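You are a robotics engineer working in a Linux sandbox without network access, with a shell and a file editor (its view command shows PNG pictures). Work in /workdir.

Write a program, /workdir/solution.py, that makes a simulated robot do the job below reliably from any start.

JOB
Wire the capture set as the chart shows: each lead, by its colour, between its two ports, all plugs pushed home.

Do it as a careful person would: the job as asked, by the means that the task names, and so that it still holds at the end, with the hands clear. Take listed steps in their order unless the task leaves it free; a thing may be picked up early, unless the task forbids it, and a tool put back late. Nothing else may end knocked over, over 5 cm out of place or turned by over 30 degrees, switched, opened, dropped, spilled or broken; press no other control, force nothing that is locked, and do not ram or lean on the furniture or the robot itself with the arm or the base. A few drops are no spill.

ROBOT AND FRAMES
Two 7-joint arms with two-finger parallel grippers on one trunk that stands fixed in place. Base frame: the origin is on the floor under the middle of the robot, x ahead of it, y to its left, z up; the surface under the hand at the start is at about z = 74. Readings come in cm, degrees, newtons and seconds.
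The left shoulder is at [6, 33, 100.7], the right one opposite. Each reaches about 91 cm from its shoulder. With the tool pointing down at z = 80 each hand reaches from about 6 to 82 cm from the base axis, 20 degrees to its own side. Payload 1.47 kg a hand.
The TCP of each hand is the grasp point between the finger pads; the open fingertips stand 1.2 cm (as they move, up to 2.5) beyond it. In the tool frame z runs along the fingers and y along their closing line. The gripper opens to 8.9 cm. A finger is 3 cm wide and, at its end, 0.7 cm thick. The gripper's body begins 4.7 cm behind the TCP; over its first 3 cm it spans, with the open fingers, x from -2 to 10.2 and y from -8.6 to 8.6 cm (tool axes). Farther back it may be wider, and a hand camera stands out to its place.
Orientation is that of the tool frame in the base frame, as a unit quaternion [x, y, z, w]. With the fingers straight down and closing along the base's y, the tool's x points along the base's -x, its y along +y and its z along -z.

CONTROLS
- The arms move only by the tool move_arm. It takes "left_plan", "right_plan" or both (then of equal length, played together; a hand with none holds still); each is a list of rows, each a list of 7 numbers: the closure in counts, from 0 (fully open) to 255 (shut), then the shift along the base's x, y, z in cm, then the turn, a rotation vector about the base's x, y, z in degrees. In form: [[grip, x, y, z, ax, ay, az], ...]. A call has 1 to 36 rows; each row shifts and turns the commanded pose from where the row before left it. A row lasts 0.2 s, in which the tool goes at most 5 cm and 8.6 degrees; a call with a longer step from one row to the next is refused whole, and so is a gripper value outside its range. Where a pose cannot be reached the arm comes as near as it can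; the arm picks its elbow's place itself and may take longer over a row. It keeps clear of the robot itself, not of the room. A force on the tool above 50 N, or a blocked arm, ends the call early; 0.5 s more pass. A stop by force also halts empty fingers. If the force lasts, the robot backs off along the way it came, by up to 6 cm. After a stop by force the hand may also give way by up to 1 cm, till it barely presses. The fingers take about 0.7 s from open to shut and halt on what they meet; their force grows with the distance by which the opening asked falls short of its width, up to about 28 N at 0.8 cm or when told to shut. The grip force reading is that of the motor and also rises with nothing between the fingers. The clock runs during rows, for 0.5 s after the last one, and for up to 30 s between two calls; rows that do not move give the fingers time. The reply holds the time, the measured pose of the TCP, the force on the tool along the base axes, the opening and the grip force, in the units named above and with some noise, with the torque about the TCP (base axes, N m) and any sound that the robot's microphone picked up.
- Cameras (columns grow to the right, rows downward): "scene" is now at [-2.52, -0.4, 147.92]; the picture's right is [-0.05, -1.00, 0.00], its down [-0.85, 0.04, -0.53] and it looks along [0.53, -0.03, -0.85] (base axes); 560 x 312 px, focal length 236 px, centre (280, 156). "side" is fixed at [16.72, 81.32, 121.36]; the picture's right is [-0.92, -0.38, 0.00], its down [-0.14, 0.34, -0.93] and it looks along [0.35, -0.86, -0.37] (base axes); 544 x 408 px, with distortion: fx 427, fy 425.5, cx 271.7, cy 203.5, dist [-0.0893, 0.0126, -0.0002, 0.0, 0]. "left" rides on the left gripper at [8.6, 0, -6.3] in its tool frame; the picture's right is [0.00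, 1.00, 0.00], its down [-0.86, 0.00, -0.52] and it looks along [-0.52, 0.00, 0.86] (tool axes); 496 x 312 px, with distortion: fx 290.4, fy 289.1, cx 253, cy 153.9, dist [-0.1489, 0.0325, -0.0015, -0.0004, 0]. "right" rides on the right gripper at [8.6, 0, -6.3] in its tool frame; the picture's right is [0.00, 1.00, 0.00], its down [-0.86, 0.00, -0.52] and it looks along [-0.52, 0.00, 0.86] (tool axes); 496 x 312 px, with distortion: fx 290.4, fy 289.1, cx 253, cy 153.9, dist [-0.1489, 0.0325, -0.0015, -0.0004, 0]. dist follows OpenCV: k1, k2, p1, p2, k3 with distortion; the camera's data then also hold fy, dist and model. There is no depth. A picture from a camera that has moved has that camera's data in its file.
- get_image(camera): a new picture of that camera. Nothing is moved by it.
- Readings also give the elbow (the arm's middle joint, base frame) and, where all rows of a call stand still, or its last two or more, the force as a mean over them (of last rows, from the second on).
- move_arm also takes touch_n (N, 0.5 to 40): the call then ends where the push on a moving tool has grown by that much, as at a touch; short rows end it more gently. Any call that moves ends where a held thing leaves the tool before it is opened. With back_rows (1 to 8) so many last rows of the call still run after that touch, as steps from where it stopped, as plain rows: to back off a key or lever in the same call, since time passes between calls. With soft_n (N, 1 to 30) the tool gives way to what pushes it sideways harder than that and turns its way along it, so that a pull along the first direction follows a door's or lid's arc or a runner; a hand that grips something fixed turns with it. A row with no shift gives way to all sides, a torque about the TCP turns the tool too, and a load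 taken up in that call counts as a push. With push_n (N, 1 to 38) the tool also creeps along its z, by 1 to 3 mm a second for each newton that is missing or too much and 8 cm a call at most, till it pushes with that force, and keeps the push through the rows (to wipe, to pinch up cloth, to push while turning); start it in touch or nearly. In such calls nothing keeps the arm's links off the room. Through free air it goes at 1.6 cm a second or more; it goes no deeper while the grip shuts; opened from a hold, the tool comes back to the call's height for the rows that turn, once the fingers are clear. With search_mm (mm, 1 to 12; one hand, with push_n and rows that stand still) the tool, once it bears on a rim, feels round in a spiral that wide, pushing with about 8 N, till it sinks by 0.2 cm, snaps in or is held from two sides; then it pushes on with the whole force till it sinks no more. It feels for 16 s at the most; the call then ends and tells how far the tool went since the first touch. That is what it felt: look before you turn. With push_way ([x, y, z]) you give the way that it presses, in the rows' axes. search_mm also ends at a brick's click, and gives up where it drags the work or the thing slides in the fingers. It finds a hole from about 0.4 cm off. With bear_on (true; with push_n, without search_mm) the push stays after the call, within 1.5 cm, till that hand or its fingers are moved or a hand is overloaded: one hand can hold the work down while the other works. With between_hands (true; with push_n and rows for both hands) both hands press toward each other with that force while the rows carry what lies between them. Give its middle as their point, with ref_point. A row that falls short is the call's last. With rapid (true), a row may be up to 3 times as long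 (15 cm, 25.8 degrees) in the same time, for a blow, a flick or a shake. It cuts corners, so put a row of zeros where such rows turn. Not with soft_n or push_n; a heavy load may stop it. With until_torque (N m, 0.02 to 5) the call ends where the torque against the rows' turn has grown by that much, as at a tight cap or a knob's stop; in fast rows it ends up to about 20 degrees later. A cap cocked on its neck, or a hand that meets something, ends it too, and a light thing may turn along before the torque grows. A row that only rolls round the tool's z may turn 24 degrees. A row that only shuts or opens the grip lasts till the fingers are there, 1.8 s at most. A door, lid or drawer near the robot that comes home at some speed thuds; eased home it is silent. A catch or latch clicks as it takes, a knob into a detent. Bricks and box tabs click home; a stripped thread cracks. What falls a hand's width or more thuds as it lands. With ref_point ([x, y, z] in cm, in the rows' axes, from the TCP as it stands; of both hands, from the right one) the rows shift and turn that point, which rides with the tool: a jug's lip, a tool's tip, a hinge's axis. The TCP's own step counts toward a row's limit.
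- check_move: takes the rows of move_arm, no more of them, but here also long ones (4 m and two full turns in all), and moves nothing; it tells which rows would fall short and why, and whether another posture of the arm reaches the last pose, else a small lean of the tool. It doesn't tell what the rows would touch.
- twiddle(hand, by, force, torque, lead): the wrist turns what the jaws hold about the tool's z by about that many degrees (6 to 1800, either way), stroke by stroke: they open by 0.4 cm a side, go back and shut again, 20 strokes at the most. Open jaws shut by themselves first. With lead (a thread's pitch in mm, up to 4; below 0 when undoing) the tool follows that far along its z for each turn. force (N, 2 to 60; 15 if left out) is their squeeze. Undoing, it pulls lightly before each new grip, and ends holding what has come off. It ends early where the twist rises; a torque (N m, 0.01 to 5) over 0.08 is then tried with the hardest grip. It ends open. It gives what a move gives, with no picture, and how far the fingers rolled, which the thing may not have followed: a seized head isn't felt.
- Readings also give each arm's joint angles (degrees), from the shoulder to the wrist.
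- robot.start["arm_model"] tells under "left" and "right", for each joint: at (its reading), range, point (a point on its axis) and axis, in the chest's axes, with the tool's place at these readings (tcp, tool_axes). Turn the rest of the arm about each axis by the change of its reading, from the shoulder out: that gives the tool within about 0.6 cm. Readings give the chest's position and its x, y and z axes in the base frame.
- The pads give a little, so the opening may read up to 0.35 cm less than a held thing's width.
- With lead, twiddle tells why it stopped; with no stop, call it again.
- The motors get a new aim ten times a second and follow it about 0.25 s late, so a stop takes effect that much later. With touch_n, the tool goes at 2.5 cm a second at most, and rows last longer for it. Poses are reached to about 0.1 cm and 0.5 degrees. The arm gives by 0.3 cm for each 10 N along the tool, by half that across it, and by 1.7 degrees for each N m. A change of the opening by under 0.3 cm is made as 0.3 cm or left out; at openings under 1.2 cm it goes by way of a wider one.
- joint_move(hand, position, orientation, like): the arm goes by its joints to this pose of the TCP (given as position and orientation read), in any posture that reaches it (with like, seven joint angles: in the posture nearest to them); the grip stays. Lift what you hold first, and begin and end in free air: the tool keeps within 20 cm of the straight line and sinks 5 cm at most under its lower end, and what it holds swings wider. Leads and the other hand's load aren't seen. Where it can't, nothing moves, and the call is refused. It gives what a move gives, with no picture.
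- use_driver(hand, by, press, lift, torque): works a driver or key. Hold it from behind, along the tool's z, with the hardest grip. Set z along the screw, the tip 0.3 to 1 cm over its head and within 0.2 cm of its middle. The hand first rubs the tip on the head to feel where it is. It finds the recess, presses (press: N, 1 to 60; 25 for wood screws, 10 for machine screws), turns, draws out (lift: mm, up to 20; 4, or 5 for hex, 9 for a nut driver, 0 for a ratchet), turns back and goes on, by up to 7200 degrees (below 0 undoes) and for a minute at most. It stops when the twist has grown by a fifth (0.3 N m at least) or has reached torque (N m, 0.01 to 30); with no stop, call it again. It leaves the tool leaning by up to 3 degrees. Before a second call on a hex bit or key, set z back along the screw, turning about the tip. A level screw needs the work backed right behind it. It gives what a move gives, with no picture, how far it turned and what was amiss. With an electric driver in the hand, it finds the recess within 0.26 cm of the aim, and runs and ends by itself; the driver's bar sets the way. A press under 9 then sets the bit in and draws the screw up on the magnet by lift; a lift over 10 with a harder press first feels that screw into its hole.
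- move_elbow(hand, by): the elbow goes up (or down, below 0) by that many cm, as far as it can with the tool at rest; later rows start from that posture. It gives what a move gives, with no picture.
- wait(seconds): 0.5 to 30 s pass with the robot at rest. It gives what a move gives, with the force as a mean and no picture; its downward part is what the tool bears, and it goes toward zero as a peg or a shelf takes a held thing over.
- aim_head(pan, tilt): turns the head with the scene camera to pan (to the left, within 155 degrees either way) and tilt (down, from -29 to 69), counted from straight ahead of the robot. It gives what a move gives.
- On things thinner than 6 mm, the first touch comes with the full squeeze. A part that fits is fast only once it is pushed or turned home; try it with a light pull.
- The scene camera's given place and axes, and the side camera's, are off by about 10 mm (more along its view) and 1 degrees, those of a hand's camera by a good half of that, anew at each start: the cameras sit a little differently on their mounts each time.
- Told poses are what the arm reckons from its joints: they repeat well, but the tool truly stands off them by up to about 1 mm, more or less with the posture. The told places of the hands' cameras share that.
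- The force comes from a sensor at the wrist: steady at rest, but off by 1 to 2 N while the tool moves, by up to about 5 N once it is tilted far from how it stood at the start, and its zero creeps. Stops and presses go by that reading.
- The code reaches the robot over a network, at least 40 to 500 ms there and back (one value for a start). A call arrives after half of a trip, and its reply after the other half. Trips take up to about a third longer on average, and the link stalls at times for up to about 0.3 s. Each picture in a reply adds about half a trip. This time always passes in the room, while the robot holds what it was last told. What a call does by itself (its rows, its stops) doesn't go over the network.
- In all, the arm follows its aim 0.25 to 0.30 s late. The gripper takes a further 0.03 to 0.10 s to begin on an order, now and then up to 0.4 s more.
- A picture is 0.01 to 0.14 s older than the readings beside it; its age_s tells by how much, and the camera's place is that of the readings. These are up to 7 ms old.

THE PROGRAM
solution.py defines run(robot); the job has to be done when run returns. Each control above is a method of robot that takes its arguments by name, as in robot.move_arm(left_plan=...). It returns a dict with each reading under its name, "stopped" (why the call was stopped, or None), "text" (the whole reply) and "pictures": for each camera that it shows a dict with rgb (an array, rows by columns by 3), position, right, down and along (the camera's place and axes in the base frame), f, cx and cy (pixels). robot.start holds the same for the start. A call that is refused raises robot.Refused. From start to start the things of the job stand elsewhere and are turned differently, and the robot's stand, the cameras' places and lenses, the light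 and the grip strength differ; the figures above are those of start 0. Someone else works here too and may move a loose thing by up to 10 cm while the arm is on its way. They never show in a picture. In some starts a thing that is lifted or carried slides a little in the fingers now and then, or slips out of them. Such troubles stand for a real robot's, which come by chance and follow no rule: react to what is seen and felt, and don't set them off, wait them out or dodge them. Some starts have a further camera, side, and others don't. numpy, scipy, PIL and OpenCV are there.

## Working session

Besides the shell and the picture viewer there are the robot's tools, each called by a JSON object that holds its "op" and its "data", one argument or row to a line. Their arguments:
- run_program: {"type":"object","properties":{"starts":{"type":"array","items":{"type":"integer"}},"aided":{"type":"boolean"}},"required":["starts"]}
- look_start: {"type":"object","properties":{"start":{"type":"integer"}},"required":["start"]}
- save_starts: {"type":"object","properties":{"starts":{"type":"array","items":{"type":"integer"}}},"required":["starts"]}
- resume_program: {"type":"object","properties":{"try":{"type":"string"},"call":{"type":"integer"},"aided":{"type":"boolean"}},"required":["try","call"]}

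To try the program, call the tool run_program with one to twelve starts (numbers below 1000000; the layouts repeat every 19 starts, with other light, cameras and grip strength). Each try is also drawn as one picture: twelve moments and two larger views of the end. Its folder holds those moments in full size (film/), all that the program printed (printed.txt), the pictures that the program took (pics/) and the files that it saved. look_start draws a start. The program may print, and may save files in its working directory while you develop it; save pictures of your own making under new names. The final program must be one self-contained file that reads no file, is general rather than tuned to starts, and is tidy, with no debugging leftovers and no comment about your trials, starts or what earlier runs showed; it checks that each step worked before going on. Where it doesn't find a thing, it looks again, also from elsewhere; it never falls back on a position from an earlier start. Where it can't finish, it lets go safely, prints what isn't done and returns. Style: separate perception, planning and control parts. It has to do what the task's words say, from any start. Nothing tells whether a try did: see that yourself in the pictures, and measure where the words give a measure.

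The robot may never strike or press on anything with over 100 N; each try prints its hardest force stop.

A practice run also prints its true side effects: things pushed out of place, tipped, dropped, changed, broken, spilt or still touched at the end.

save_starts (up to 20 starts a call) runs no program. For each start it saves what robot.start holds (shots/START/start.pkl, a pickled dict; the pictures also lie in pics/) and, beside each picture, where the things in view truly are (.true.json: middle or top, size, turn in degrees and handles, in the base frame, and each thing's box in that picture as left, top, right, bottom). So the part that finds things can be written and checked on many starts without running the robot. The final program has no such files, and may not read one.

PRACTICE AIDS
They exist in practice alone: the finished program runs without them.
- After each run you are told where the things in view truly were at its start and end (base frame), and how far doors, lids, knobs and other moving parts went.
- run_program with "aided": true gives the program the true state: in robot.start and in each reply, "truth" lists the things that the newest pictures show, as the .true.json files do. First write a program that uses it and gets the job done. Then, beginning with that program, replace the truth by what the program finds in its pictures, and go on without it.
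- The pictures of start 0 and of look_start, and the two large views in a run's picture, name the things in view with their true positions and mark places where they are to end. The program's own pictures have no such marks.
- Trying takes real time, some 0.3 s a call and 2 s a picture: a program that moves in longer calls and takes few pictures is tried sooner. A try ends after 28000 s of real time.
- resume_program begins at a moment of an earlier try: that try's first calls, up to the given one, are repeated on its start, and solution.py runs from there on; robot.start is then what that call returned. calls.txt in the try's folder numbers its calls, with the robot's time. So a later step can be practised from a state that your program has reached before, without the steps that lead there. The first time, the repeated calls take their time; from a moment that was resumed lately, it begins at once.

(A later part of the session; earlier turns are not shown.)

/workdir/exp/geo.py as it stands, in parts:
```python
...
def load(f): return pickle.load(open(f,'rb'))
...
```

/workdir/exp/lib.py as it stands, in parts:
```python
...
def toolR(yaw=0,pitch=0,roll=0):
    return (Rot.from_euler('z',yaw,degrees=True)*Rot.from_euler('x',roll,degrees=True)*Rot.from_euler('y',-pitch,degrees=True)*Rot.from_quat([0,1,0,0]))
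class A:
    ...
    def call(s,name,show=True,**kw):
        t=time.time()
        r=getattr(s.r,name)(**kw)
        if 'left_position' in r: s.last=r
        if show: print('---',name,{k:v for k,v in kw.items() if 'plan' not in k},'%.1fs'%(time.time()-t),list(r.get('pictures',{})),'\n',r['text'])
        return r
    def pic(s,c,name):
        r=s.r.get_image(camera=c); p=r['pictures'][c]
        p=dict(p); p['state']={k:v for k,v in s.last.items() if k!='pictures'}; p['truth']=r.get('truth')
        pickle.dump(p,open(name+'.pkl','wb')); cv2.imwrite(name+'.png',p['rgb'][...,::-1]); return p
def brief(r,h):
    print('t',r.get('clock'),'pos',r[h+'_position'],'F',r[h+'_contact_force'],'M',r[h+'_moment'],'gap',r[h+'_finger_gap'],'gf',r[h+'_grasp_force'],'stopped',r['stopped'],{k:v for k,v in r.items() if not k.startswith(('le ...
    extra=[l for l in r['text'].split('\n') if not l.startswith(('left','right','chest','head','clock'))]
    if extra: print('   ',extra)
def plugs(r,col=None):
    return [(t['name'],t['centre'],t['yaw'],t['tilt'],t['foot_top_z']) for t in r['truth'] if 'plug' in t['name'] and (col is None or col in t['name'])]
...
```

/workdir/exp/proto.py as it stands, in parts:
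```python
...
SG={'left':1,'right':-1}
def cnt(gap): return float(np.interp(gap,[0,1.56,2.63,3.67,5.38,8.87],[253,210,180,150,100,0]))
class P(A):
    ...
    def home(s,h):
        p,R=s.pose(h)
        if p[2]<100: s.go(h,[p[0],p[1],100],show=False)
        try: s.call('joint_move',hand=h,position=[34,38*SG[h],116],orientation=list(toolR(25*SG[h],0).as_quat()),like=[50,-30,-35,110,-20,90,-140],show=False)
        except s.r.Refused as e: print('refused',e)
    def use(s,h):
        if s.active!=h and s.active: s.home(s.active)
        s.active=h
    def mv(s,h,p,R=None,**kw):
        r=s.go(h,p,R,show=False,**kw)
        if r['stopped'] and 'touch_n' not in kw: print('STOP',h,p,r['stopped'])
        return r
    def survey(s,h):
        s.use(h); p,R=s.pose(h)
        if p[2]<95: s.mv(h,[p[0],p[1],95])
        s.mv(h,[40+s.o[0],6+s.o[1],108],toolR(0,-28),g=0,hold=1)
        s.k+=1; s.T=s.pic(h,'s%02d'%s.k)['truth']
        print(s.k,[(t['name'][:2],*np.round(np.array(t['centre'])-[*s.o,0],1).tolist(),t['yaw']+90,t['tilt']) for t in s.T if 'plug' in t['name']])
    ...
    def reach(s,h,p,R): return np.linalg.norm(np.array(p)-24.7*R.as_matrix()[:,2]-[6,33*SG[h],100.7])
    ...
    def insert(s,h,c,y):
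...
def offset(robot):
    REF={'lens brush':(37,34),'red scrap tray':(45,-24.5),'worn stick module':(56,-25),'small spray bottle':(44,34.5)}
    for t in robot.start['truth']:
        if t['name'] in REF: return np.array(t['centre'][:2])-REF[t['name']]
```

View /workdir/v/a.png

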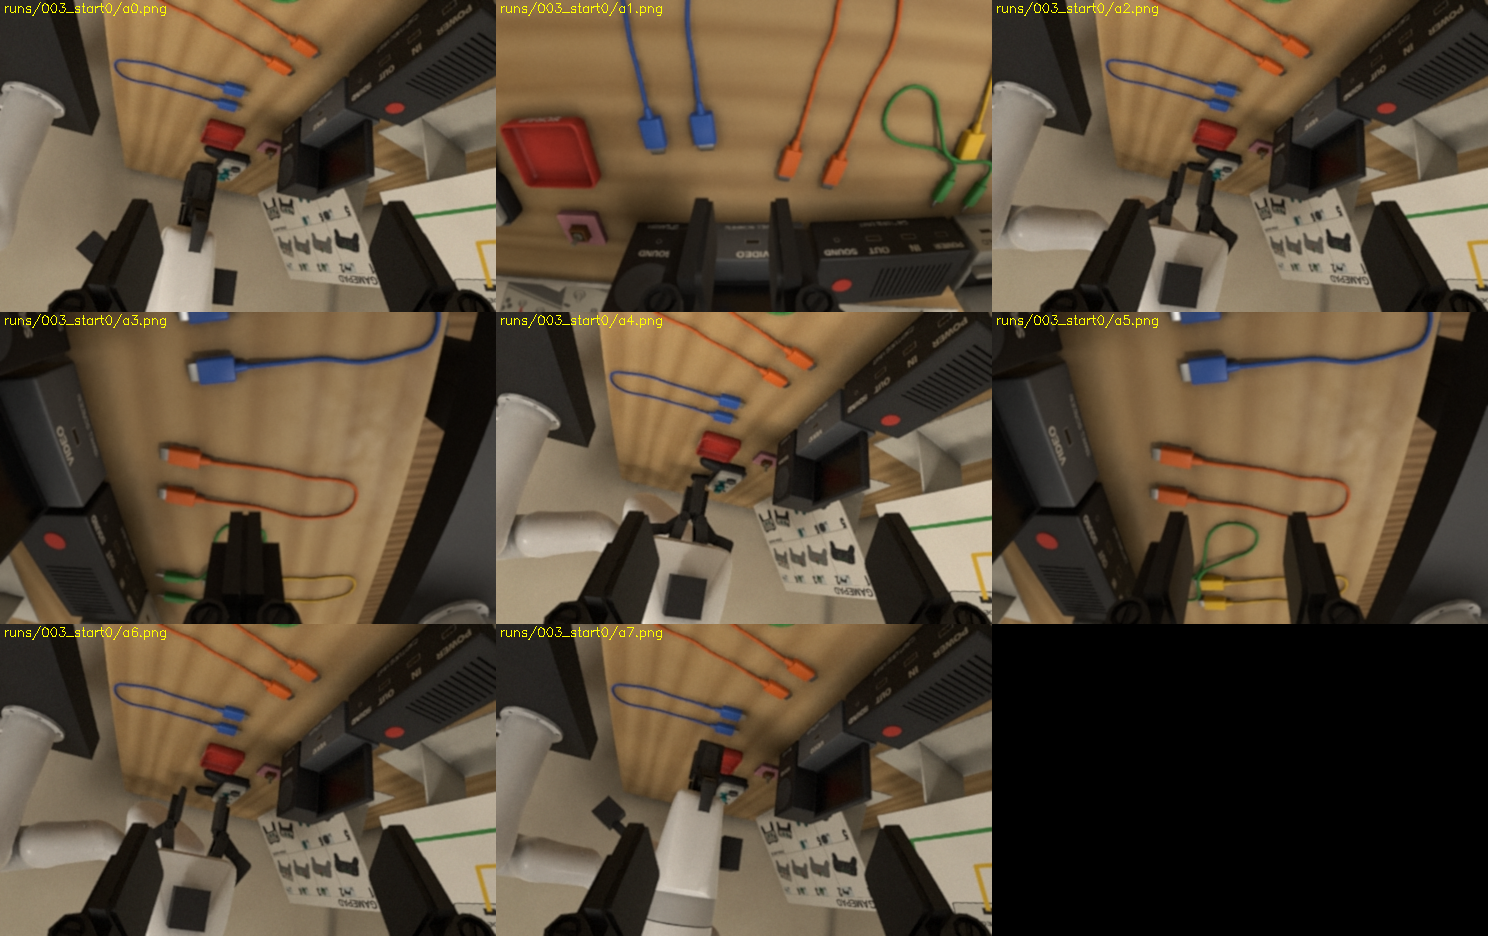

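View /workdir/v/b.png

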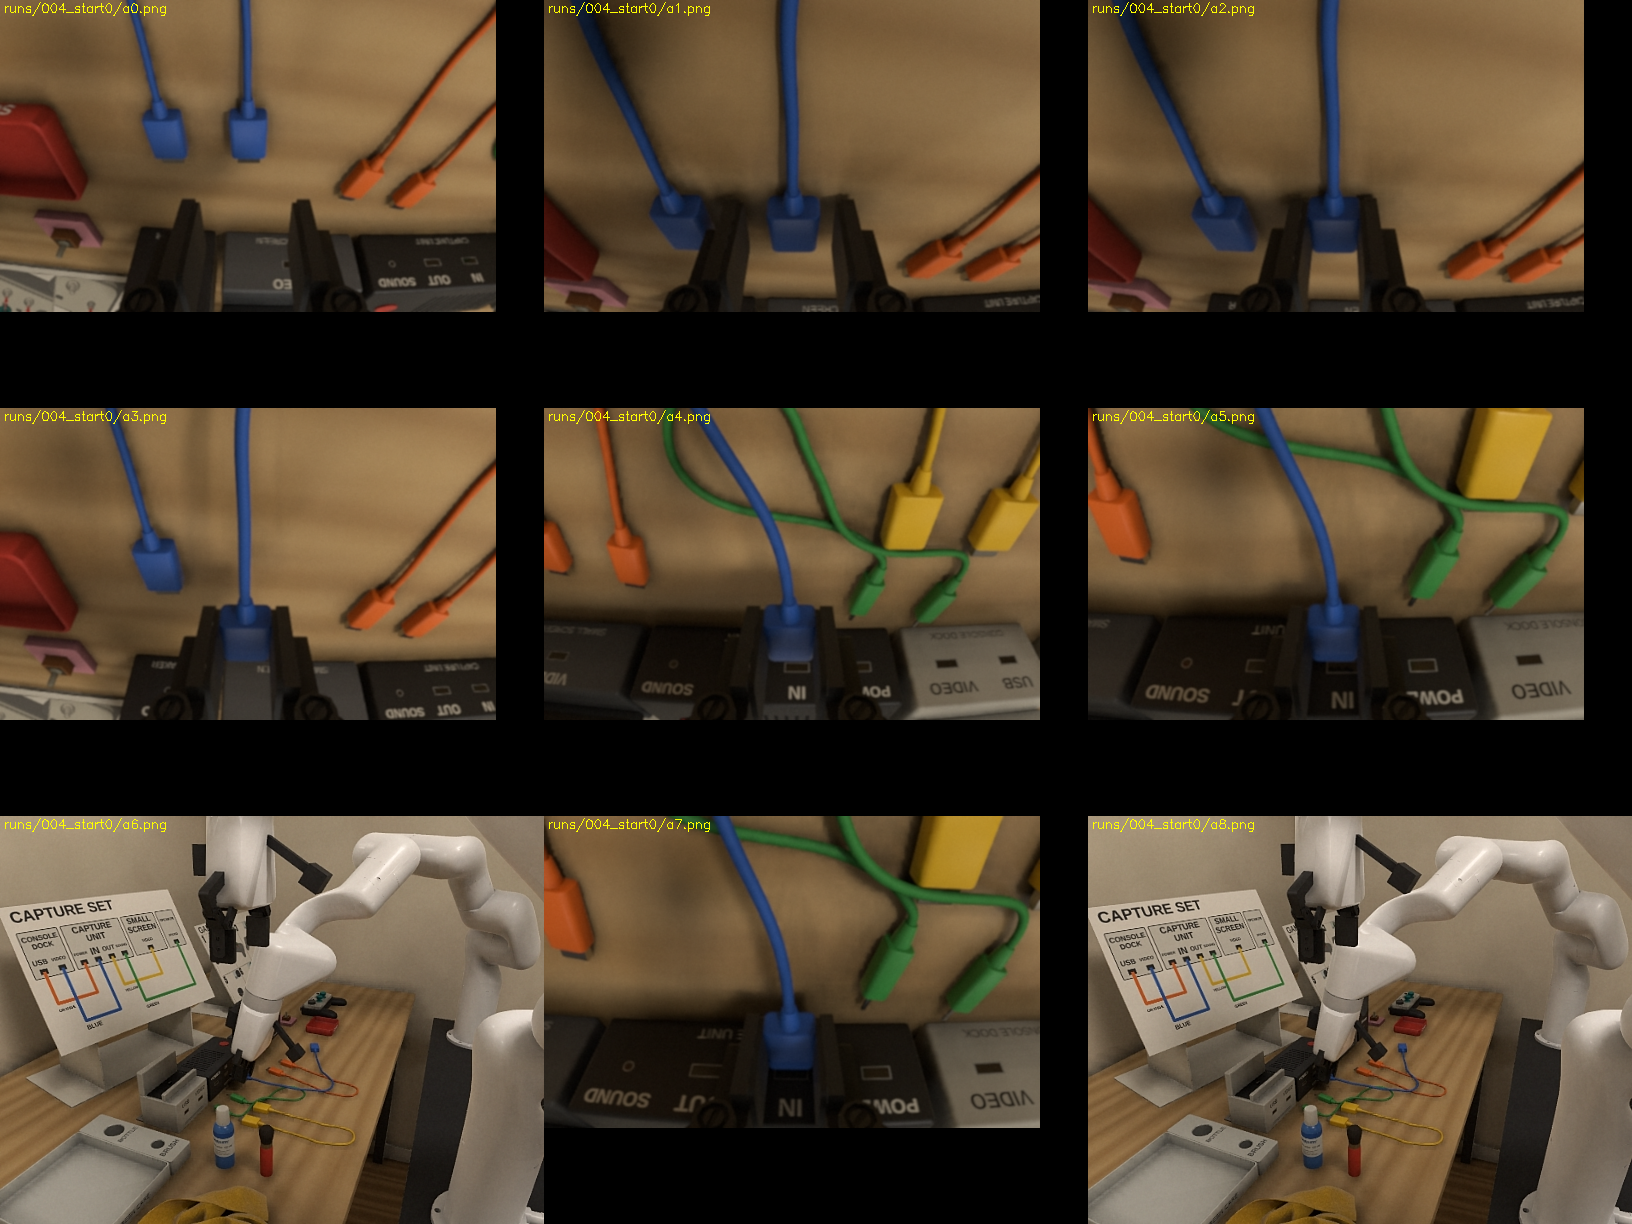

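```bash
cd /workdir; cat > exp/p1.py <<'EOF'
from scipy import ndimage as ndi
def KD(p): return np.array([[p['f'],0,p['cx']],[0,p.get('fy',p['f']),p['cy']],[0,0,1.]]), np.array(p.get('dist',[0]*5),float)
def Rm(p): return np.array([p['right'],p['down'],p['along']],float)
def proj(p,X):
    X=np.asarray(X,float); c=(X-p['position'])@Rm(p).T
    x=c[...,0]/c[...,2]; y=c[...,1]/c[...,2]; K,D=KD(p); r2=x*x+y*y
    k=1+D[0]*r2+D[1]*r2*r2+D[4]*r2**3
    xd=x*k+2*D[2]*x*y+D[3]*(r2+2*x*x); yd=y*k+D[2]*(r2+2*y*y)+2*D[3]*x*y
    return np.stack([K[0,0]*xd+K[0,2],K[1,1]*yd+K[1,2]],-1)
def chroma(rgb):
    L=np.log(cv2.GaussianBlur(rgb.astype(np.float32),(0,0),.6)+6); return np.dstack([L[...,0]-L[...,1],L[...,1]-L[...,2]])
def masks(p):
    c=chroma(p['rgb']); w=np.median(c[70:200,100:400].reshape(-1,2),0); c=c-w
    r=np.hypot(c[...,0],c[...,1]); a=np.degrees(np.arctan2(c[...,1],c[...,0]))%360
    return {'yellow':(r>.25)&(a>72)&(a<105),'orange':(r>.22)&(a>10)&(a<62),'green':(r>.25)&(a>130)&(a<185),'blue':(r>.62)&(a>220)&(a<262)}
def apex(p,c,T):
    x,y=np.meshgrid(np.arange(12,62,.2),np.arange(-60,45,.2),indexing='ij')
    m=proj(p,np.dstack([x,y,x*0+74.2])).astype(np.float32)
    M=cv2.remap(masks(p)[c].astype(np.float32),m[...,0],m[...,1],cv2.INTER_LINEAR)>.4
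    D=ndi.binary_dilation(M,iterations=3)
    pl=[np.array(t['centre'][:2]) for t in T if t['name']==c+' plug']
    S=np.zeros_like(M)
    for q in pl: S|=np.hypot(x-q[0],y-q[1])<1.5
    S&=D; last=S
    for k in range(400):
        N=ndi.binary_dilation(S,np.ones((3,3)) if k%2 else None)&D
        if (N&~S&M).any(): last=N&~S&M
        S=N
    q=np.array([x[last][0],y[last][0]]); sel=M&(np.hypot(x-q[0],y-q[1])<1.2)
    P_=np.c_[x[sel],y[sel]]; q=P_.mean(0); w,v=np.linalg.eigh(np.cov(P_.T)); n=v[:,0]
    sel=M&(np.hypot(x-q[0],y-q[1])<4)
    if n@(np.array([x[sel].mean(),y[sel].mean()])-q)<0: n=-n
    return q,np.degrees(np.arctan2(n[1],n[0])),pl
EOF
cat exp/lib.py exp/proto.py exp/p1.py > solution.py; cat >> solution.py <<'EOF'
def carry(s,c,to,toyaw,h=None,flip=False,style='arc'):
    s.survey(s.active or 'right'); p=pickle.load(open('s%02d.pkl'%s.k,'rb'))
    q,yaw,pl=apex(p,c,s.T); mid=np.mean(pl,0); print('apex',c,q,yaw,pl)
    u=np.array([np.cos(np.radians(toyaw)),np.sin(np.radians(toyaw)),0]); to=np.array([*(np.array(to)+s.o),76.6])
    def cost(h):
        d=[s.reach(h,x,toolR()) for x in ([*q,76.6],to,to+u*17+[0,0,24])]; return max(max(d)-70.5,24-min(d))
    h=h or min(SG,key=cost); print(h,cost(h)); s.use(h)
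    R=toolR(yaw+90*SG[h],0); g=cnt(2.6)
    s.mv(h,[q[0]+3,q[1],95],toolR((yaw+90*SG[h])/2,0),g=g); s.mv(h,[*q,84],R,hold=1); s.pic(h,'c%02da'%s.k)
    s.mv(h,[*q,77.3],R,step=2); r=s.mv(h,[*q,76.0],R,step=.3,touch_n=3); brief(r,h)
    r=s.call('move_arm',**{h+'_plan':[[g,0,0,.12,0,0,0],[255,0,0,0,0,0,0],[255,0,0,0,0,0,0]]},show=False); s.g[h]=255; brief(r,h)
    s.pic(h,'c%02db'%s.k)
    s.mv(h,[*(q*.85+mid*.15),86],step=2); s.mv(h,[*(q*.5+mid*.5),96],step=2); r=s.mv(h,[*(q*.4+mid*.6),102],step=2,hold=2); brief(r,h)
    s.pic(h,'c%02dc'%s.k); print(plugs(s.pic('scene','c%02dd'%s.k),c))
    R=toolR(toyaw+90*SG[h]+(-180*SG[h] if flip else 0),0)
    top=to+u*17+[0,0,25]; s.mv(h,top,R,step=2,hold=4); print(plugs(s.pic('scene','c%02de'%s.k),c)); print('elbow',s.last[h+'_elbow'])
    for a in (88,75,60,45,30,15,0):
        s.mv(h,to+u*(18-18*np.cos(np.radians(a)))+[0,0,19*np.sin(np.radians(a))+.3],R,step=1.5)
        if a==60: print(plugs(s.pic('scene','c%02df'%s.k),c))
    brief(s.last,h); s.g[h]=g
    s.call('move_arm',**{h+'_plan':[[g,0,0,0,0,0,0]]*2},show=False); s.mv(h,to+[0,0,3],step=1.5); s.mv(h,to+[4,0,18])
def run(robot):
    s=P(robot); s.o=offset(robot); s.home('left'); s.home('right')
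    carry(s,'blue',(31,-21),-90,h='right')
    carry(s,'green',(27,-13.5),0)
    carry(s,'orange',(27,9.5),0)
    carry(s,'yellow',(27,-2.5),0)
    s.survey(s.active)
EOF
python3 - <<'EOF'
import pickle,sys
sys.path.insert(0,'/workdir'); import solution as S
for r in ('007_start1','007_start9'):
    p=pickle.load(open(f'/workdir/runs/{r}/s01.pkl','rb'))
    for c in S.DIM: print(c,S.apex(p,c,p['truth']))
EOF
```

```text
orange (array([27.84615385, -6.74615385]), np.float64(28.448463940682416), [array([44. ,  2.4]), array([45.7, -2.1])])
blue (array([ 27.76923077, -19.26153846]), np.float64(30.77961763848419), [array([43., -9.]), array([ 45.2, -13.3])])
yellow (array([28.6972973, 33.6972973]), np.float64(-34.6175603104965), [array([46.8, 27.3]), array([44.8, 22.9])])
green (array([28.32666667,  6.69333333]), np.float64(15.659588415394069), [array([46., 13.]), array([47.2,  8.4])])
orange (array([34.56842105, 11.93684211]), np.float64(-33.92678464495496), [array([52.4,  5.2]), array([50.2,  1. ])])
blue (array([31.89230769,  1.92307692]), np.float64(-24.893782385275788), [array([49.5, -5. ]), array([47.3, -9.2])])
yellow (array([31.48571429, 25.03428571]), np.float64(7.115535926802653), [array([49.8, 28.2]), array([50.2, 23.4])])
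green (array([29.32, 15.36]), np.float64(1.0412826398654211), [array([48.1, 18.8]), array([48.2, 14.1])])
```

{"op": "run_program", "data": {
  "starts": [0,1,9,13],
  "aided": true
}}

```text
start 0: the program ran to its end; ended at 167 s after 118 calls; force stops 0; side effects: none; picture: runs/008_start0/film.png
truly, at the start (base frame, cm): orange lead middle [36.4, 4.2, 74.3]; orange plug middle [47.9, 4.0, 74.5], turned -103.0 degrees; orange plug middle [46.8, -0.7, 74.5], turned -103.0 degrees; blue lead middle [32.0, -12.0, 74.3]; blue plug middle [43.1, -8.8, 74.6], turned -86.0 degrees; blue plug middle [43.4, -13.5, 74.6], turned -86.0 degrees; yellow lead middle [33.7, 20.9, 74.3]; yellow plug middle [45.0, 23.3, 74.6], turned -90.0 degrees; yellow plug middle [45.0, 18.5, 74.6], turned -90.0 degrees; green lead middle [43.9, 14.5, 74.5]; green plug middle [52.0, 22.0, 74.6], turned -103.0 degrees; green plug middle [51.0, 17.3, 74.6], turned -101.0 degrees; lens brush middle [37.0, 34.0, 78.4], turned -90.0 degrees; small spray bottle middle [44.0, 34.5, 79.3], turned -90.0 degrees; red scrap tray middle [45.0, -24.5, 75.0], turned -90.0 degrees; worn stick module middle [56.0, -25.0, 76.0], turned -90.0 degrees
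truly, at the end (base frame, cm): orange lead middle [36.4, 4.2, 74.3]; orange plug middle [47.9, 4.0, 74.5], turned -103.0 degrees; orange plug middle [46.8, -0.7, 74.5], turned -103.0 degrees; blue lead middle [25.3, -20.9, 75.8]; blue plug middle [35.0, -27.3, 75.0], turned 45.0 degrees; blue plug middle [36.5, -21.0, 75.2], turned -5.0 degrees; yellow lead middle [33.3, -1.3, 74.7]; yellow plug middle [45.1, 2.3, 74.6], turned -92.0 degrees; yellow plug middle [43.9, -7.1, 75.0], turned -98.0 degrees; green lead middle [33.4, -12.4, 74.4]; green plug middle [44.1, -10.4, 74.7], turned -147.0 degrees; green plug middle [39.5, -19.7, 74.6], turned -166.0 degrees; lens brush middle [37.0, 34.0, 78.4], turned -90.0 degrees; small spray bottle middle [44.0, 34.5, 79.3], turned -90.0 degrees; duster middle [36.4, 49.3, 76.1], its own corners [[28.3, 54.2, 74.3], [35.1, 48.7, 74.1], [32.3, 44.5, 76.2], [44.2, 60.3, 74.1]], 28% lying open
t 109.6 pos [39.76, 3.68, 102.03] F [-0.2, -0.2, 0.1] M [0.02, -0.04, 0.0] gap 0.0 gf 22.2 stopped None {}
[('orange plug', [47.9, 4.0, 74.5], -103.0, 90, [74.0, 75.1]), ('orange plug', [46.8, -0.7, 74.5], -103.0, 90, [74.0, 75.1])]
[('orange plug', [47.9, 4.0, 74.5], -103.0, 90, [74.0, 75.1]), ('orange plug', [46.8, -0.7, 74.5], -103.0, 90, [74.0, 75.1])]
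elbow [16.19, -22.89, 126.8]
[('orange plug', [47.9, 4.0, 74.5], -103.0, 90, [74.0, 75.1]), ('orange plug', [46.8, -0.7, 74.5], -103.0, 90, [74.0, 75.1])]
t 121.9 pos [27.08, 9.53, 76.91] F [0.0, 0.0, 0.2] M [0.0, -0.02, 0.0] gap 0.0 gf 23.3 stopped None {}
4 [('or', 47.9, 4.0, 74.5, -13.0, 90), ('or', 46.8, -0.7, 74.5, -13.0, 90), ('bl', 35.0, -27.3, 75.0, 135.0, 90), ('bl', 36.5, -21.0, 75.2, 85.0, 84), ('ye', 45.0, 23.3, 74.6, 0.0, 90), ('ye', 44.8, 18.3, 74.6, -4.0, 90), ('gr', 44.1, -10.4, 74.6, -59.0, 90), ('gr', 39.5, -19.7, 74.6, -76.0, 90)]
apex yellow [26.32857143 20.        ] 2.1132460499977523 [array([45. , 23.3]), array([44.8, 18.3])]
right -13.035253475573782
t 137.8 pos [26.32, 20.01, 76.53] F [-0.2, 0.4, 0.4] M [-0.04, -0.03, 0.0] gap 2.52 gf 0.2 stopped stopped in row 5 (right hand): the force on the tool changed by as much as was asked; the commanded pose now lies on the row's line, as far along as the tool got {}
    ["stopped in row 5 (right hand): the force on the tool changed by as much as was asked; the commanded pose now lies on the row's line, as far along as the tool got"]
t 139.4 pos [26.33, 20.02, 76.61] F [-0.6, 0.3, 0.0] M [-0.02, -0.06, -0.01] gap 0.32 gf 28.0 stopped None {}
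t 144.9 pos [37.45, 20.5, 102.01] F [-0.1, -0.2, -0.6] M [0.03, -0.01, -0.01] gap 0.32 gf 27.2 stopped None {}
[('yellow plug', [36.0, 24.0, 80.9], -87.0, 7, [78.9, 82.9]), ('yellow plug', [38.1, 16.4, 82.1], -87.0, 2, [80.1, 84.1])]
[('yellow plug', [44.0, 1.4, 80.6], -89.0, 3, [78.5, 82.6]), ('yellow plug', [44.0, -6.1, 81.6], -90.0, 2, [79.6, 83.6])]
elbow [10.8, -29.09, 129.78]
[('yellow plug', [42.9, 1.5, 75.8], -91.0, 34, [73.7, 77.9]), ('yellow plug', [43.5, -7.2, 75.7], -79.0, 39, [73.6, 77.7])]
t 158.9 pos [27.0, -2.45, 76.92] F [-0.3, 0.1, -0.1] M [-0.02, -0.08, 0.0] gap 0.27 gf 27.8 stopped None {}
5 [('or', 47.9, 4.0, 74.5, -13.0, 90), ('or', 46.8, -0.7, 74.5, -13.0, 90), ('bl', 35.0, -27.3, 75.0, 135.0, 90), ('bl', 36.5, -21.0, 75.2, 85.0, 84), ('ye', 45.1, 2.3, 74.6, -2.0, 90), ('ye', 43.9, -7.1, 75.0, -8.0, 85), ('gr', 44.1, -10.4, 74.7, -57.0, 93), ('gr', 39.5, -19.7, 74.6, -76.0, 90)]

start 1: the program crashed; ended at 133 s after 95 calls; force stops 0; side effects: none; picture: runs/008_start1/film.png
truly, at the start (base frame, cm): orange lead middle [34.4, -4.0, 74.3]; orange plug middle [44.0, 2.4, 74.5], turned -69.0 degrees; orange plug middle [45.7, -2.1, 74.5], turned -69.0 degrees; blue lead middle [34.0, -16.3, 74.3]; blue plug middle [43.0, -9.0, 74.6], turned -63.0 degrees; blue plug middle [45.2, -13.3, 74.6], turned -63.0 degrees; yellow lead middle [35.5, 29.7, 74.3]; yellow plug middle [46.8, 27.3, 74.6], turned -114.0 degrees; yellow plug middle [44.8, 22.9, 74.6], turned -114.0 degrees; green lead middle [35.5, 7.8, 74.3]; green plug middle [46.0, 13.0, 74.6], turned -75.0 degrees; green plug middle [47.2, 8.4, 74.6], turned -75.0 degrees; red scrap tray middle [45.0, -24.5, 75.0], turned -90.0 degrees; lens brush middle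 [37.0, 34.0, 78.4], turned -90.0 degrees; worn stick module middle [56.0, -25.0, 76.0], turned -90.0 degrees; small spray bottle middle [44.0, 34.5, 79.3], turned -90.0 degrees
truly, at the end (base frame, cm): orange lead middle [33.7, 9.5, 74.3]; orange plug middle [44.6, 12.5, 74.5], turned -103.0 degrees; orange plug middle [45.0, 4.8, 74.5], turned -91.0 degrees; blue lead middle [31.0, -27.6, 74.3]; blue plug middle [34.9, -38.3, 74.6], turned 172.0 degrees; blue plug middle [26.8, -39.1, 74.6], turned -178.0 degrees; yellow lead middle [35.5, 29.7, 74.3]; yellow plug middle [46.8, 27.3, 74.6], turned -114.0 degrees; yellow plug middle [44.8, 22.9, 74.6], turned -114.0 degrees; green lead middle [33.4, -13.7, 74.3]; green plug middle [44.7, -8.4, 74.6], turned -89.0 degrees; green plug middle [45.0, -18.0, 74.6], turned -86.0 degrees; lens brush middle [37.0, 34.0, 78.4], turned -90.0 degrees; small spray bottle middle [44.0, 34.5, 79.3], turned -90.0 degrees; duster middle [36.4, 49.3, 76.1], its own corners [[28.3, 54.2, 74.3], [35.1, 48.7, 74.1], [32.3, 44.5, 76.2], [44.2, 60.3, 74.1]], 28% lying open; caddy middle [59.5, 47.2, 75.4], turned -90.0 degrees
e commanded pose now lies on the row's line, as far along as the tool got {}
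    ["stopped in row 5 (right hand): the force on the tool changed by as much as was asked; the commanded pose now lies on the row's line, as far along as the tool got"]
t 102.5 pos [27.63, -6.98, 76.58] F [-0.3, 0.2, 0.3] M [-0.01, -0.03, 0.01] gap 0.32 gf 27.4 stopped None {}
t 107.8 pos [37.97, -2.67, 101.96] F [-0.2, 0.0, -0.4] M [-0.01, -0.02, 0.0] gap 0.29 gf 28.0 stopped None {}
[('orange plug', [36.5, 1.7, 81.8], -67.0, 2, [79.8, 83.7]), ('orange plug', [40.1, -5.9, 81.4], -67.0, 2, [79.4, 83.4])]
[('orange plug', [46.6, 16.4, 81.7], -89.0, 15, [79.6, 83.9]), ('orange plug', [45.2, 7.9, 81.1], -90.0, 7, [79.0, 83.2])]
elbow [15.89, -22.7, 126.8]
[('orange plug', [42.2, 12.3, 75.9], -95.0, 32, [73.8, 78.1]), ('orange plug', [43.9, 5.7, 76.0], -91.0, 12, [73.9, 78.1])]
t 120.8 pos [27.08, 9.54, 76.88] F [-0.1, 0.2, 0.4] M [-0.01, -0.01, 0.01] gap 0.29 gf 28.0 stopped None {}
4 [('or', 44.6, 12.5, 74.5, -13.0, 90), ('or', 45.0, 4.8, 74.5, -1.0, 90), ('bl', 34.9, -38.3, 74.6, 262.0, 90), ('bl', 26.8, -39.1, 74.6, -88.0, 90), ('ye', 46.8, 27.3, 74.6, -24.0, 90), ('ye', 44.8, 22.9, 74.6, -24.0, 90), ('gr', 44.7, -8.4, 74.6, 1.0, 90), ('gr', 45.0, -18.0, 74.6, 4.0, 90)]
apex yellow [28.69411765 33.48823529] -32.719331466182624 [array([46.8, 27.3]), array([44.8, 22.9])]
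right -0.2428408750775759
Traceback (most recent call last):
  File "solution.py", line 183, in run
    carry(s,'yellow',(27,-2.5),0)
    ~~~~~^^^^^^^^^^^^^^^^^^^^^^^^
  File "solution.py", line 166, in carry
    s.mv(h,[*q,77.3],R,step=2); r=s.mv(h,[*q,76.0],R,step=.3,touch_n=3); brief(r,h)
                                  ~~~~^^^^^^^^^^^^^^^^^^^^^^^^^^^^^^^^^
  File "solution.py", line 64, in mv
    r=s.go(h,p,R,show=False,**kw)
  File "solution.py", line 17, in go
    return s.call('move_arm',show=show,**{h+'_plan':rows},**kw)
           ~~~~~~^^^^^^^^^^^^^^^^^^^^^^^^^^^^^^^^^^^^^^^^^^^^^^
  File "solution.py", line 20, in call
    r=getattr(s.r,name)(**kw)
Refused: the rows must be a list of 1 to 36 entries

start 9: the program ran to its end; ended at 220 s after 118 calls; force stops 0; side effects: none; picture: runs/008_start9/film.png
truly, at the start (base frame, cm): orange lead middle [41.1, 7.9, 74.3]; orange plug middle [52.4, 5.2, 74.5], turned -112.0 degrees; orange plug middle [50.2, 1.0, 74.5], turned -118.0 degrees; blue lead middle [38.4, -1.8, 74.3]; blue plug middle [49.5, -5.0, 74.6], turned -118.0 degrees; blue plug middle [47.3, -9.2, 74.6], turned -118.0 degrees; yellow lead middle [38.7, 24.8, 74.3]; yellow plug middle [49.8, 28.2, 74.6], turned -85.0 degrees; yellow plug middle [50.2, 23.4, 74.6], turned -85.0 degrees; green lead middle [36.7, 14.9, 74.4]; green plug middle [48.1, 18.8, 74.6], turned -81.0 degrees; green plug middle [48.2, 14.1, 74.6], turned -82.0 degrees; lens brush middle [37.0, 34.0, 78.4], turned -90.0 degrees; small spray bottle middle [44.0, 34.5, 79.3], turned -90.0 degrees; red scrap tray middle [45.0, -24.5, 75.0], turned -90.0 degrees; worn stick module middle [56.0, -25.0, 76.0], turned -90.0 degrees
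truly, at the end (base frame, cm): orange lead middle [41.3, 7.5, 74.3]; orange plug middle [52.7, 4.9, 74.5], turned -110.0 degrees; orange plug middle [50.4, 0.9, 74.5], turned -115.0 degrees; blue lead middle [31.3, -27.5, 74.3]; blue plug middle [36.7, -38.2, 74.6], turned -180.0 degrees; blue plug middle [26.9, -39.1, 74.6], turned -178.0 degrees; yellow lead middle [38.7, 24.8, 74.3]; yellow plug middle [49.6, 28.2, 74.6], turned -85.0 degrees; yellow plug middle [50.2, 23.4, 74.6], turned -85.0 degrees; green lead middle [29.7, 9.2, 74.4]; green plug middle [41.6, 7.7, 74.6], turned -90.0 degrees; green plug middle [36.2, 19.8, 74.6], turned -36.0 degrees; lens brush middle [37.0, 34.0, 78.4], turned -90.0 degrees; small spray bottle middle [44.0, 34.5, 79.3], turned -90.0 degrees; duster middle [36.4, 49.3, 76.1], its own corners [[28.3, 54.2, 74.3], [35.1, 48.7, 74.1], [32.3, 44.5, 76.2], [44.2, 60.3, 74.1]], 28% lying open
 gf 25.7 stopped None {}
t 139.4 pos [44.51, 6.24, 102.03] F [0.4, 0.1, -0.2] M [-0.03, 0.06, 0.0] gap 0.24 gf 26.0 stopped None {}
[('orange plug', [52.7, 4.9, 74.5], -109.0, 90, [74.0, 75.1]), ('orange plug', [50.4, 0.9, 74.5], -115.0, 90, [74.0, 75.1])]
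[('orange plug', [52.7, 4.9, 74.5], -109.0, 90, [74.0, 75.1]), ('orange plug', [50.4, 0.9, 74.5], -115.0, 90, [74.0, 75.1])]
elbow [15.61, -22.41, 126.81]
[('orange plug', [52.7, 4.9, 74.5], -109.0, 90, [74.0, 75.1]), ('orange plug', [50.4, 0.9, 74.5], -115.0, 90, [74.0, 75.1])]
t 157.8 pos [27.04, 9.49, 76.95] F [0.8, 0.5, 1.8] M [-0.03, 0.05, 0.0] gap 0.24 gf 26.1 stopped None {}
4 [('or', 52.7, 4.9, 74.5, -20.0, 90), ('or', 50.4, 0.9, 74.5, -25.0, 90), ('bl', 36.7, -38.2, 74.6, -90.0, 90), ('bl', 26.9, -39.1, 74.6, -88.0, 90), ('ye', 49.8, 28.2, 74.6, 5.0, 90), ('ye', 50.2, 23.4, 74.6, 5.0, 90), ('gr', 41.6, 7.7, 74.6, 0.0, 88), ('gr', 36.2, 19.8, 74.6, 54.0, 90)]
apex yellow [31.48484848 24.98181818] 7.895494794745817 [array([49.8, 28.2]), array([50.2, 23.4])]
right -7.161790821296172
t 179.7 pos [31.49, 25.05, 76.96] F [0.5, 0.1, 0.6] M [-0.03, 0.07, 0.0] gap 2.57 gf 0.1 stopped stopped in row 3 (right hand): the force on the tool changed by as much as was asked; the commanded pose now lies on the row's line, as far along as the tool got {}
    ["stopped in row 3 (right hand): the force on the tool changed by as much as was asked; the commanded pose now lies on the row's line, as far along as the tool got"]
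t 181.8 pos [31.46, 25.05, 77.06] F [0.5, 0.2, -0.1] M [-0.04, 0.07, 0.0] gap 0.0 gf 20.9 stopped None {}
t 188.5 pos [41.58, 25.35, 98.96] F [0.4, -0.2, 0.1] M [0.02, 0.07, 0.0] gap 0.0 gf 21.0 stopped None {}
[('yellow plug', [49.6, 28.2, 74.6], -85.0, 90, [74.0, 75.2]), ('yellow plug', [50.2, 23.4, 74.6], -85.0, 90, [74.0, 75.2])]
[('yellow plug', [49.6, 28.2, 74.6], -85.0, 90, [74.0, 75.2]), ('yellow plug', [50.2, 23.4, 74.6], -85.0, 90, [74.0, 75.2])]
elbow [10.69, -29.1, 129.79]
[('yellow plug', [49.6, 28.2, 74.6], -85.0, 90, [74.0, 75.2]), ('yellow plug', [50.2, 23.4, 74.6], -85.0, 90, [74.0, 75.2])]
t 209.4 pos [26.98, -2.54, 76.92] F [0.5, 0.0, 0.1] M [-0.02, 0.08, 0.0] gap 0.0 gf 21.3 stopped None {}
5 [('or', 52.7, 4.9, 74.5, -20.0, 90), ('or', 50.4, 0.9, 74.5, -25.0, 90), ('bl', 36.7, -38.2, 74.6, -90.0, 90), ('bl', 26.9, -39.1, 74.6, -88.0, 90), ('ye', 49.6, 28.2, 74.6, 5.0, 90), ('ye', 50.2, 23.4, 74.6, 5.0, 90), ('gr', 41.6, 7.7, 74.6, 0.0, 88), ('gr', 36.2, 19.8, 74.6, 54.0, 90)]

start 13: the program crashed; ended at 136 s after 93 calls; force stops 0; side effects: none; picture: runs/008_start13/film.png
truly, at the start (base frame, cm): orange lead middle [33.6, -2.8, 74.4]; orange plug middle [44.3, -7.3, 74.5], turned -126.0 degrees; orange plug middle [41.4, -11.2, 74.6], turned -125.0 degrees; blue lead middle [40.9, -9.5, 74.3]; blue plug middle [51.8, -13.1, 74.6], turned -120.0 degrees; blue plug middle [49.4, -17.3, 74.6], turned -120.0 degrees; yellow lead middle [34.5, 21.3, 74.3]; yellow plug middle [45.6, 18.0, 74.6], turned -120.0 degrees; yellow plug middle [43.3, 13.9, 74.6], turned -120.0 degrees; green lead middle [41.2, 12.6, 74.4]; green plug middle [52.6, 10.4, 74.6], turned -111.0 degrees; green plug middle [50.9, 5.9, 74.6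], turned -111.0 degrees; small spray bottle middle [44.0, 24.5, 79.3], turned -90.0 degrees; lens brush middle [37.0, 24.0, 78.4], turned -90.0 degrees; caddy middle [59.5, 37.2, 75.4], turned -90.0 degrees; duster middle [36.4, 39.3, 76.1], its own corners [[28.3, 44.2, 74.3], [35.1, 38.7, 74.1], [32.3, 34.5, 76.2], [44.2, 50.3, 74.1]], 28% lying open
truly, at the end (base frame, cm): orange lead middle [33.6, 0.4, 74.3]; orange plug middle [44.0, 5.1, 74.5], turned -93.0 degrees; orange plug middle [45.4, -3.1, 74.5], turned -85.0 degrees; blue lead middle [40.9, -9.5, 74.3]; blue plug middle [51.8, -13.1, 74.6], turned -120.0 degrees; blue plug middle [49.4, -17.3, 74.6], turned -120.0 degrees; yellow lead middle [34.5, 21.3, 74.3]; yellow plug middle [45.6, 18.0, 74.6], turned -120.0 degrees; yellow plug middle [43.3, 13.9, 74.6], turned -120.0 degrees; green lead middle [41.2, 12.6, 74.4]; green plug middle [52.6, 10.4, 74.6], turned -111.0 degrees; green plug middle [50.9, 5.9, 74.6], turned -111.0 degrees; lens brush middle [37.0, 24.0, 78.4], turned -90.0 degrees; small spray bottle middle [44.0, 24.5, 79.3], turned -90.0 degrees; duster middle [36.4, 39.3, 76.1], its own corners [[28.3, 44.2, 74.3], [35.1, 38.7, 74.1], [32.3, 34.5, 76.2], [44.2, 50.3, 74.1]], 28% lying open; caddy middle [59.5, 37.2, 75.4], turned -90.0 degrees
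uch as was asked; the commanded pose now lies on the row's line, as far along as the tool got {}
    ["stopped in row 5 (right hand): the force on the tool changed by as much as was asked; the commanded pose now lies on the row's line, as far along as the tool got"]
t 102.7 pos [27.29, 1.76, 76.64] F [-0.3, -0.5, 0.1] M [0.06, -0.01, 0.0] gap 0.34 gf 28.1 stopped None {}
t 108.4 pos [36.7, -4.87, 101.95] F [0.1, -0.1, -0.2] M [0.03, 0.0, -0.01] gap 0.3 gf 27.9 stopped None {}
[('orange plug', [39.0, -1.3, 81.8], -128.0, 3, [79.8, 83.8]), ('orange plug', [34.8, -7.0, 81.0], -129.0, 3, [79.0, 83.0])]
[('orange plug', [43.2, 3.2, 81.5], -90.0, 4, [79.5, 83.5]), ('orange plug', [42.4, -3.8, 80.7], -90.0, 8, [78.7, 82.8])]
elbow [5.3, -18.81, 126.89]
[('orange plug', [42.4, 4.4, 75.6], -92.0, 40, [73.7, 77.5]), ('orange plug', [44.9, -2.2, 76.0], -91.0, 3, [74.0, 78.0])]
t 122.3 pos [27.04, -0.52, 76.85] F [0.0, -0.2, 0.4] M [0.04, 0.0, 0.0] gap 0.3 gf 27.8 stopped None {}
4 [('or', 44.0, 15.1, 74.5, -3.0, 90), ('or', 45.4, 6.9, 74.5, 5.0, 90), ('bl', 51.8, -3.1, 74.6, -30.0, 90), ('bl', 49.4, -7.3, 74.6, -30.0, 90), ('ye', 45.6, 28.0, 74.6, -30.0, 90), ('ye', 43.3, 23.9, 74.6, -30.0, 90), ('gr', 52.6, 20.4, 74.6, -21.0, 90), ('gr', 50.9, 15.9, 74.6, -21.0, 90)]
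apex yellow [27.4   25.275] -31.293988411372865 [array([45.6, 18. ]), array([43.3, 13.9])]
right -5.353194034039976
Traceback (most recent call last):
  File "solution.py", line 183, in run
    carry(s,'yellow',(27,-2.5),0)
    ~~~~~^^^^^^^^^^^^^^^^^^^^^^^^
  File "solution.py", line 166, in carry
    s.mv(h,[*q,77.3],R,step=2); r=s.mv(h,[*q,76.0],R,step=.3,touch_n=3); brief(r,h)
                                  ~~~~^^^^^^^^^^^^^^^^^^^^^^^^^^^^^^^^^
  File "solution.py", line 64, in mv
    r=s.go(h,p,R,show=False,**kw)
  File "solution.py", line 17, in go
    return s.call('move_arm',show=show,**{h+'_plan':rows},**kw)
           ~~~~~~^^^^^^^^^^^^^^^^^^^^^^^^^^^^^^^^^^^^^^^^^^^^^^
  File "solution.py", line 20, in call
    r=getattr(s.r,name)(**kw)
Refused: the rows must be a list of 1 to 36 entries
```

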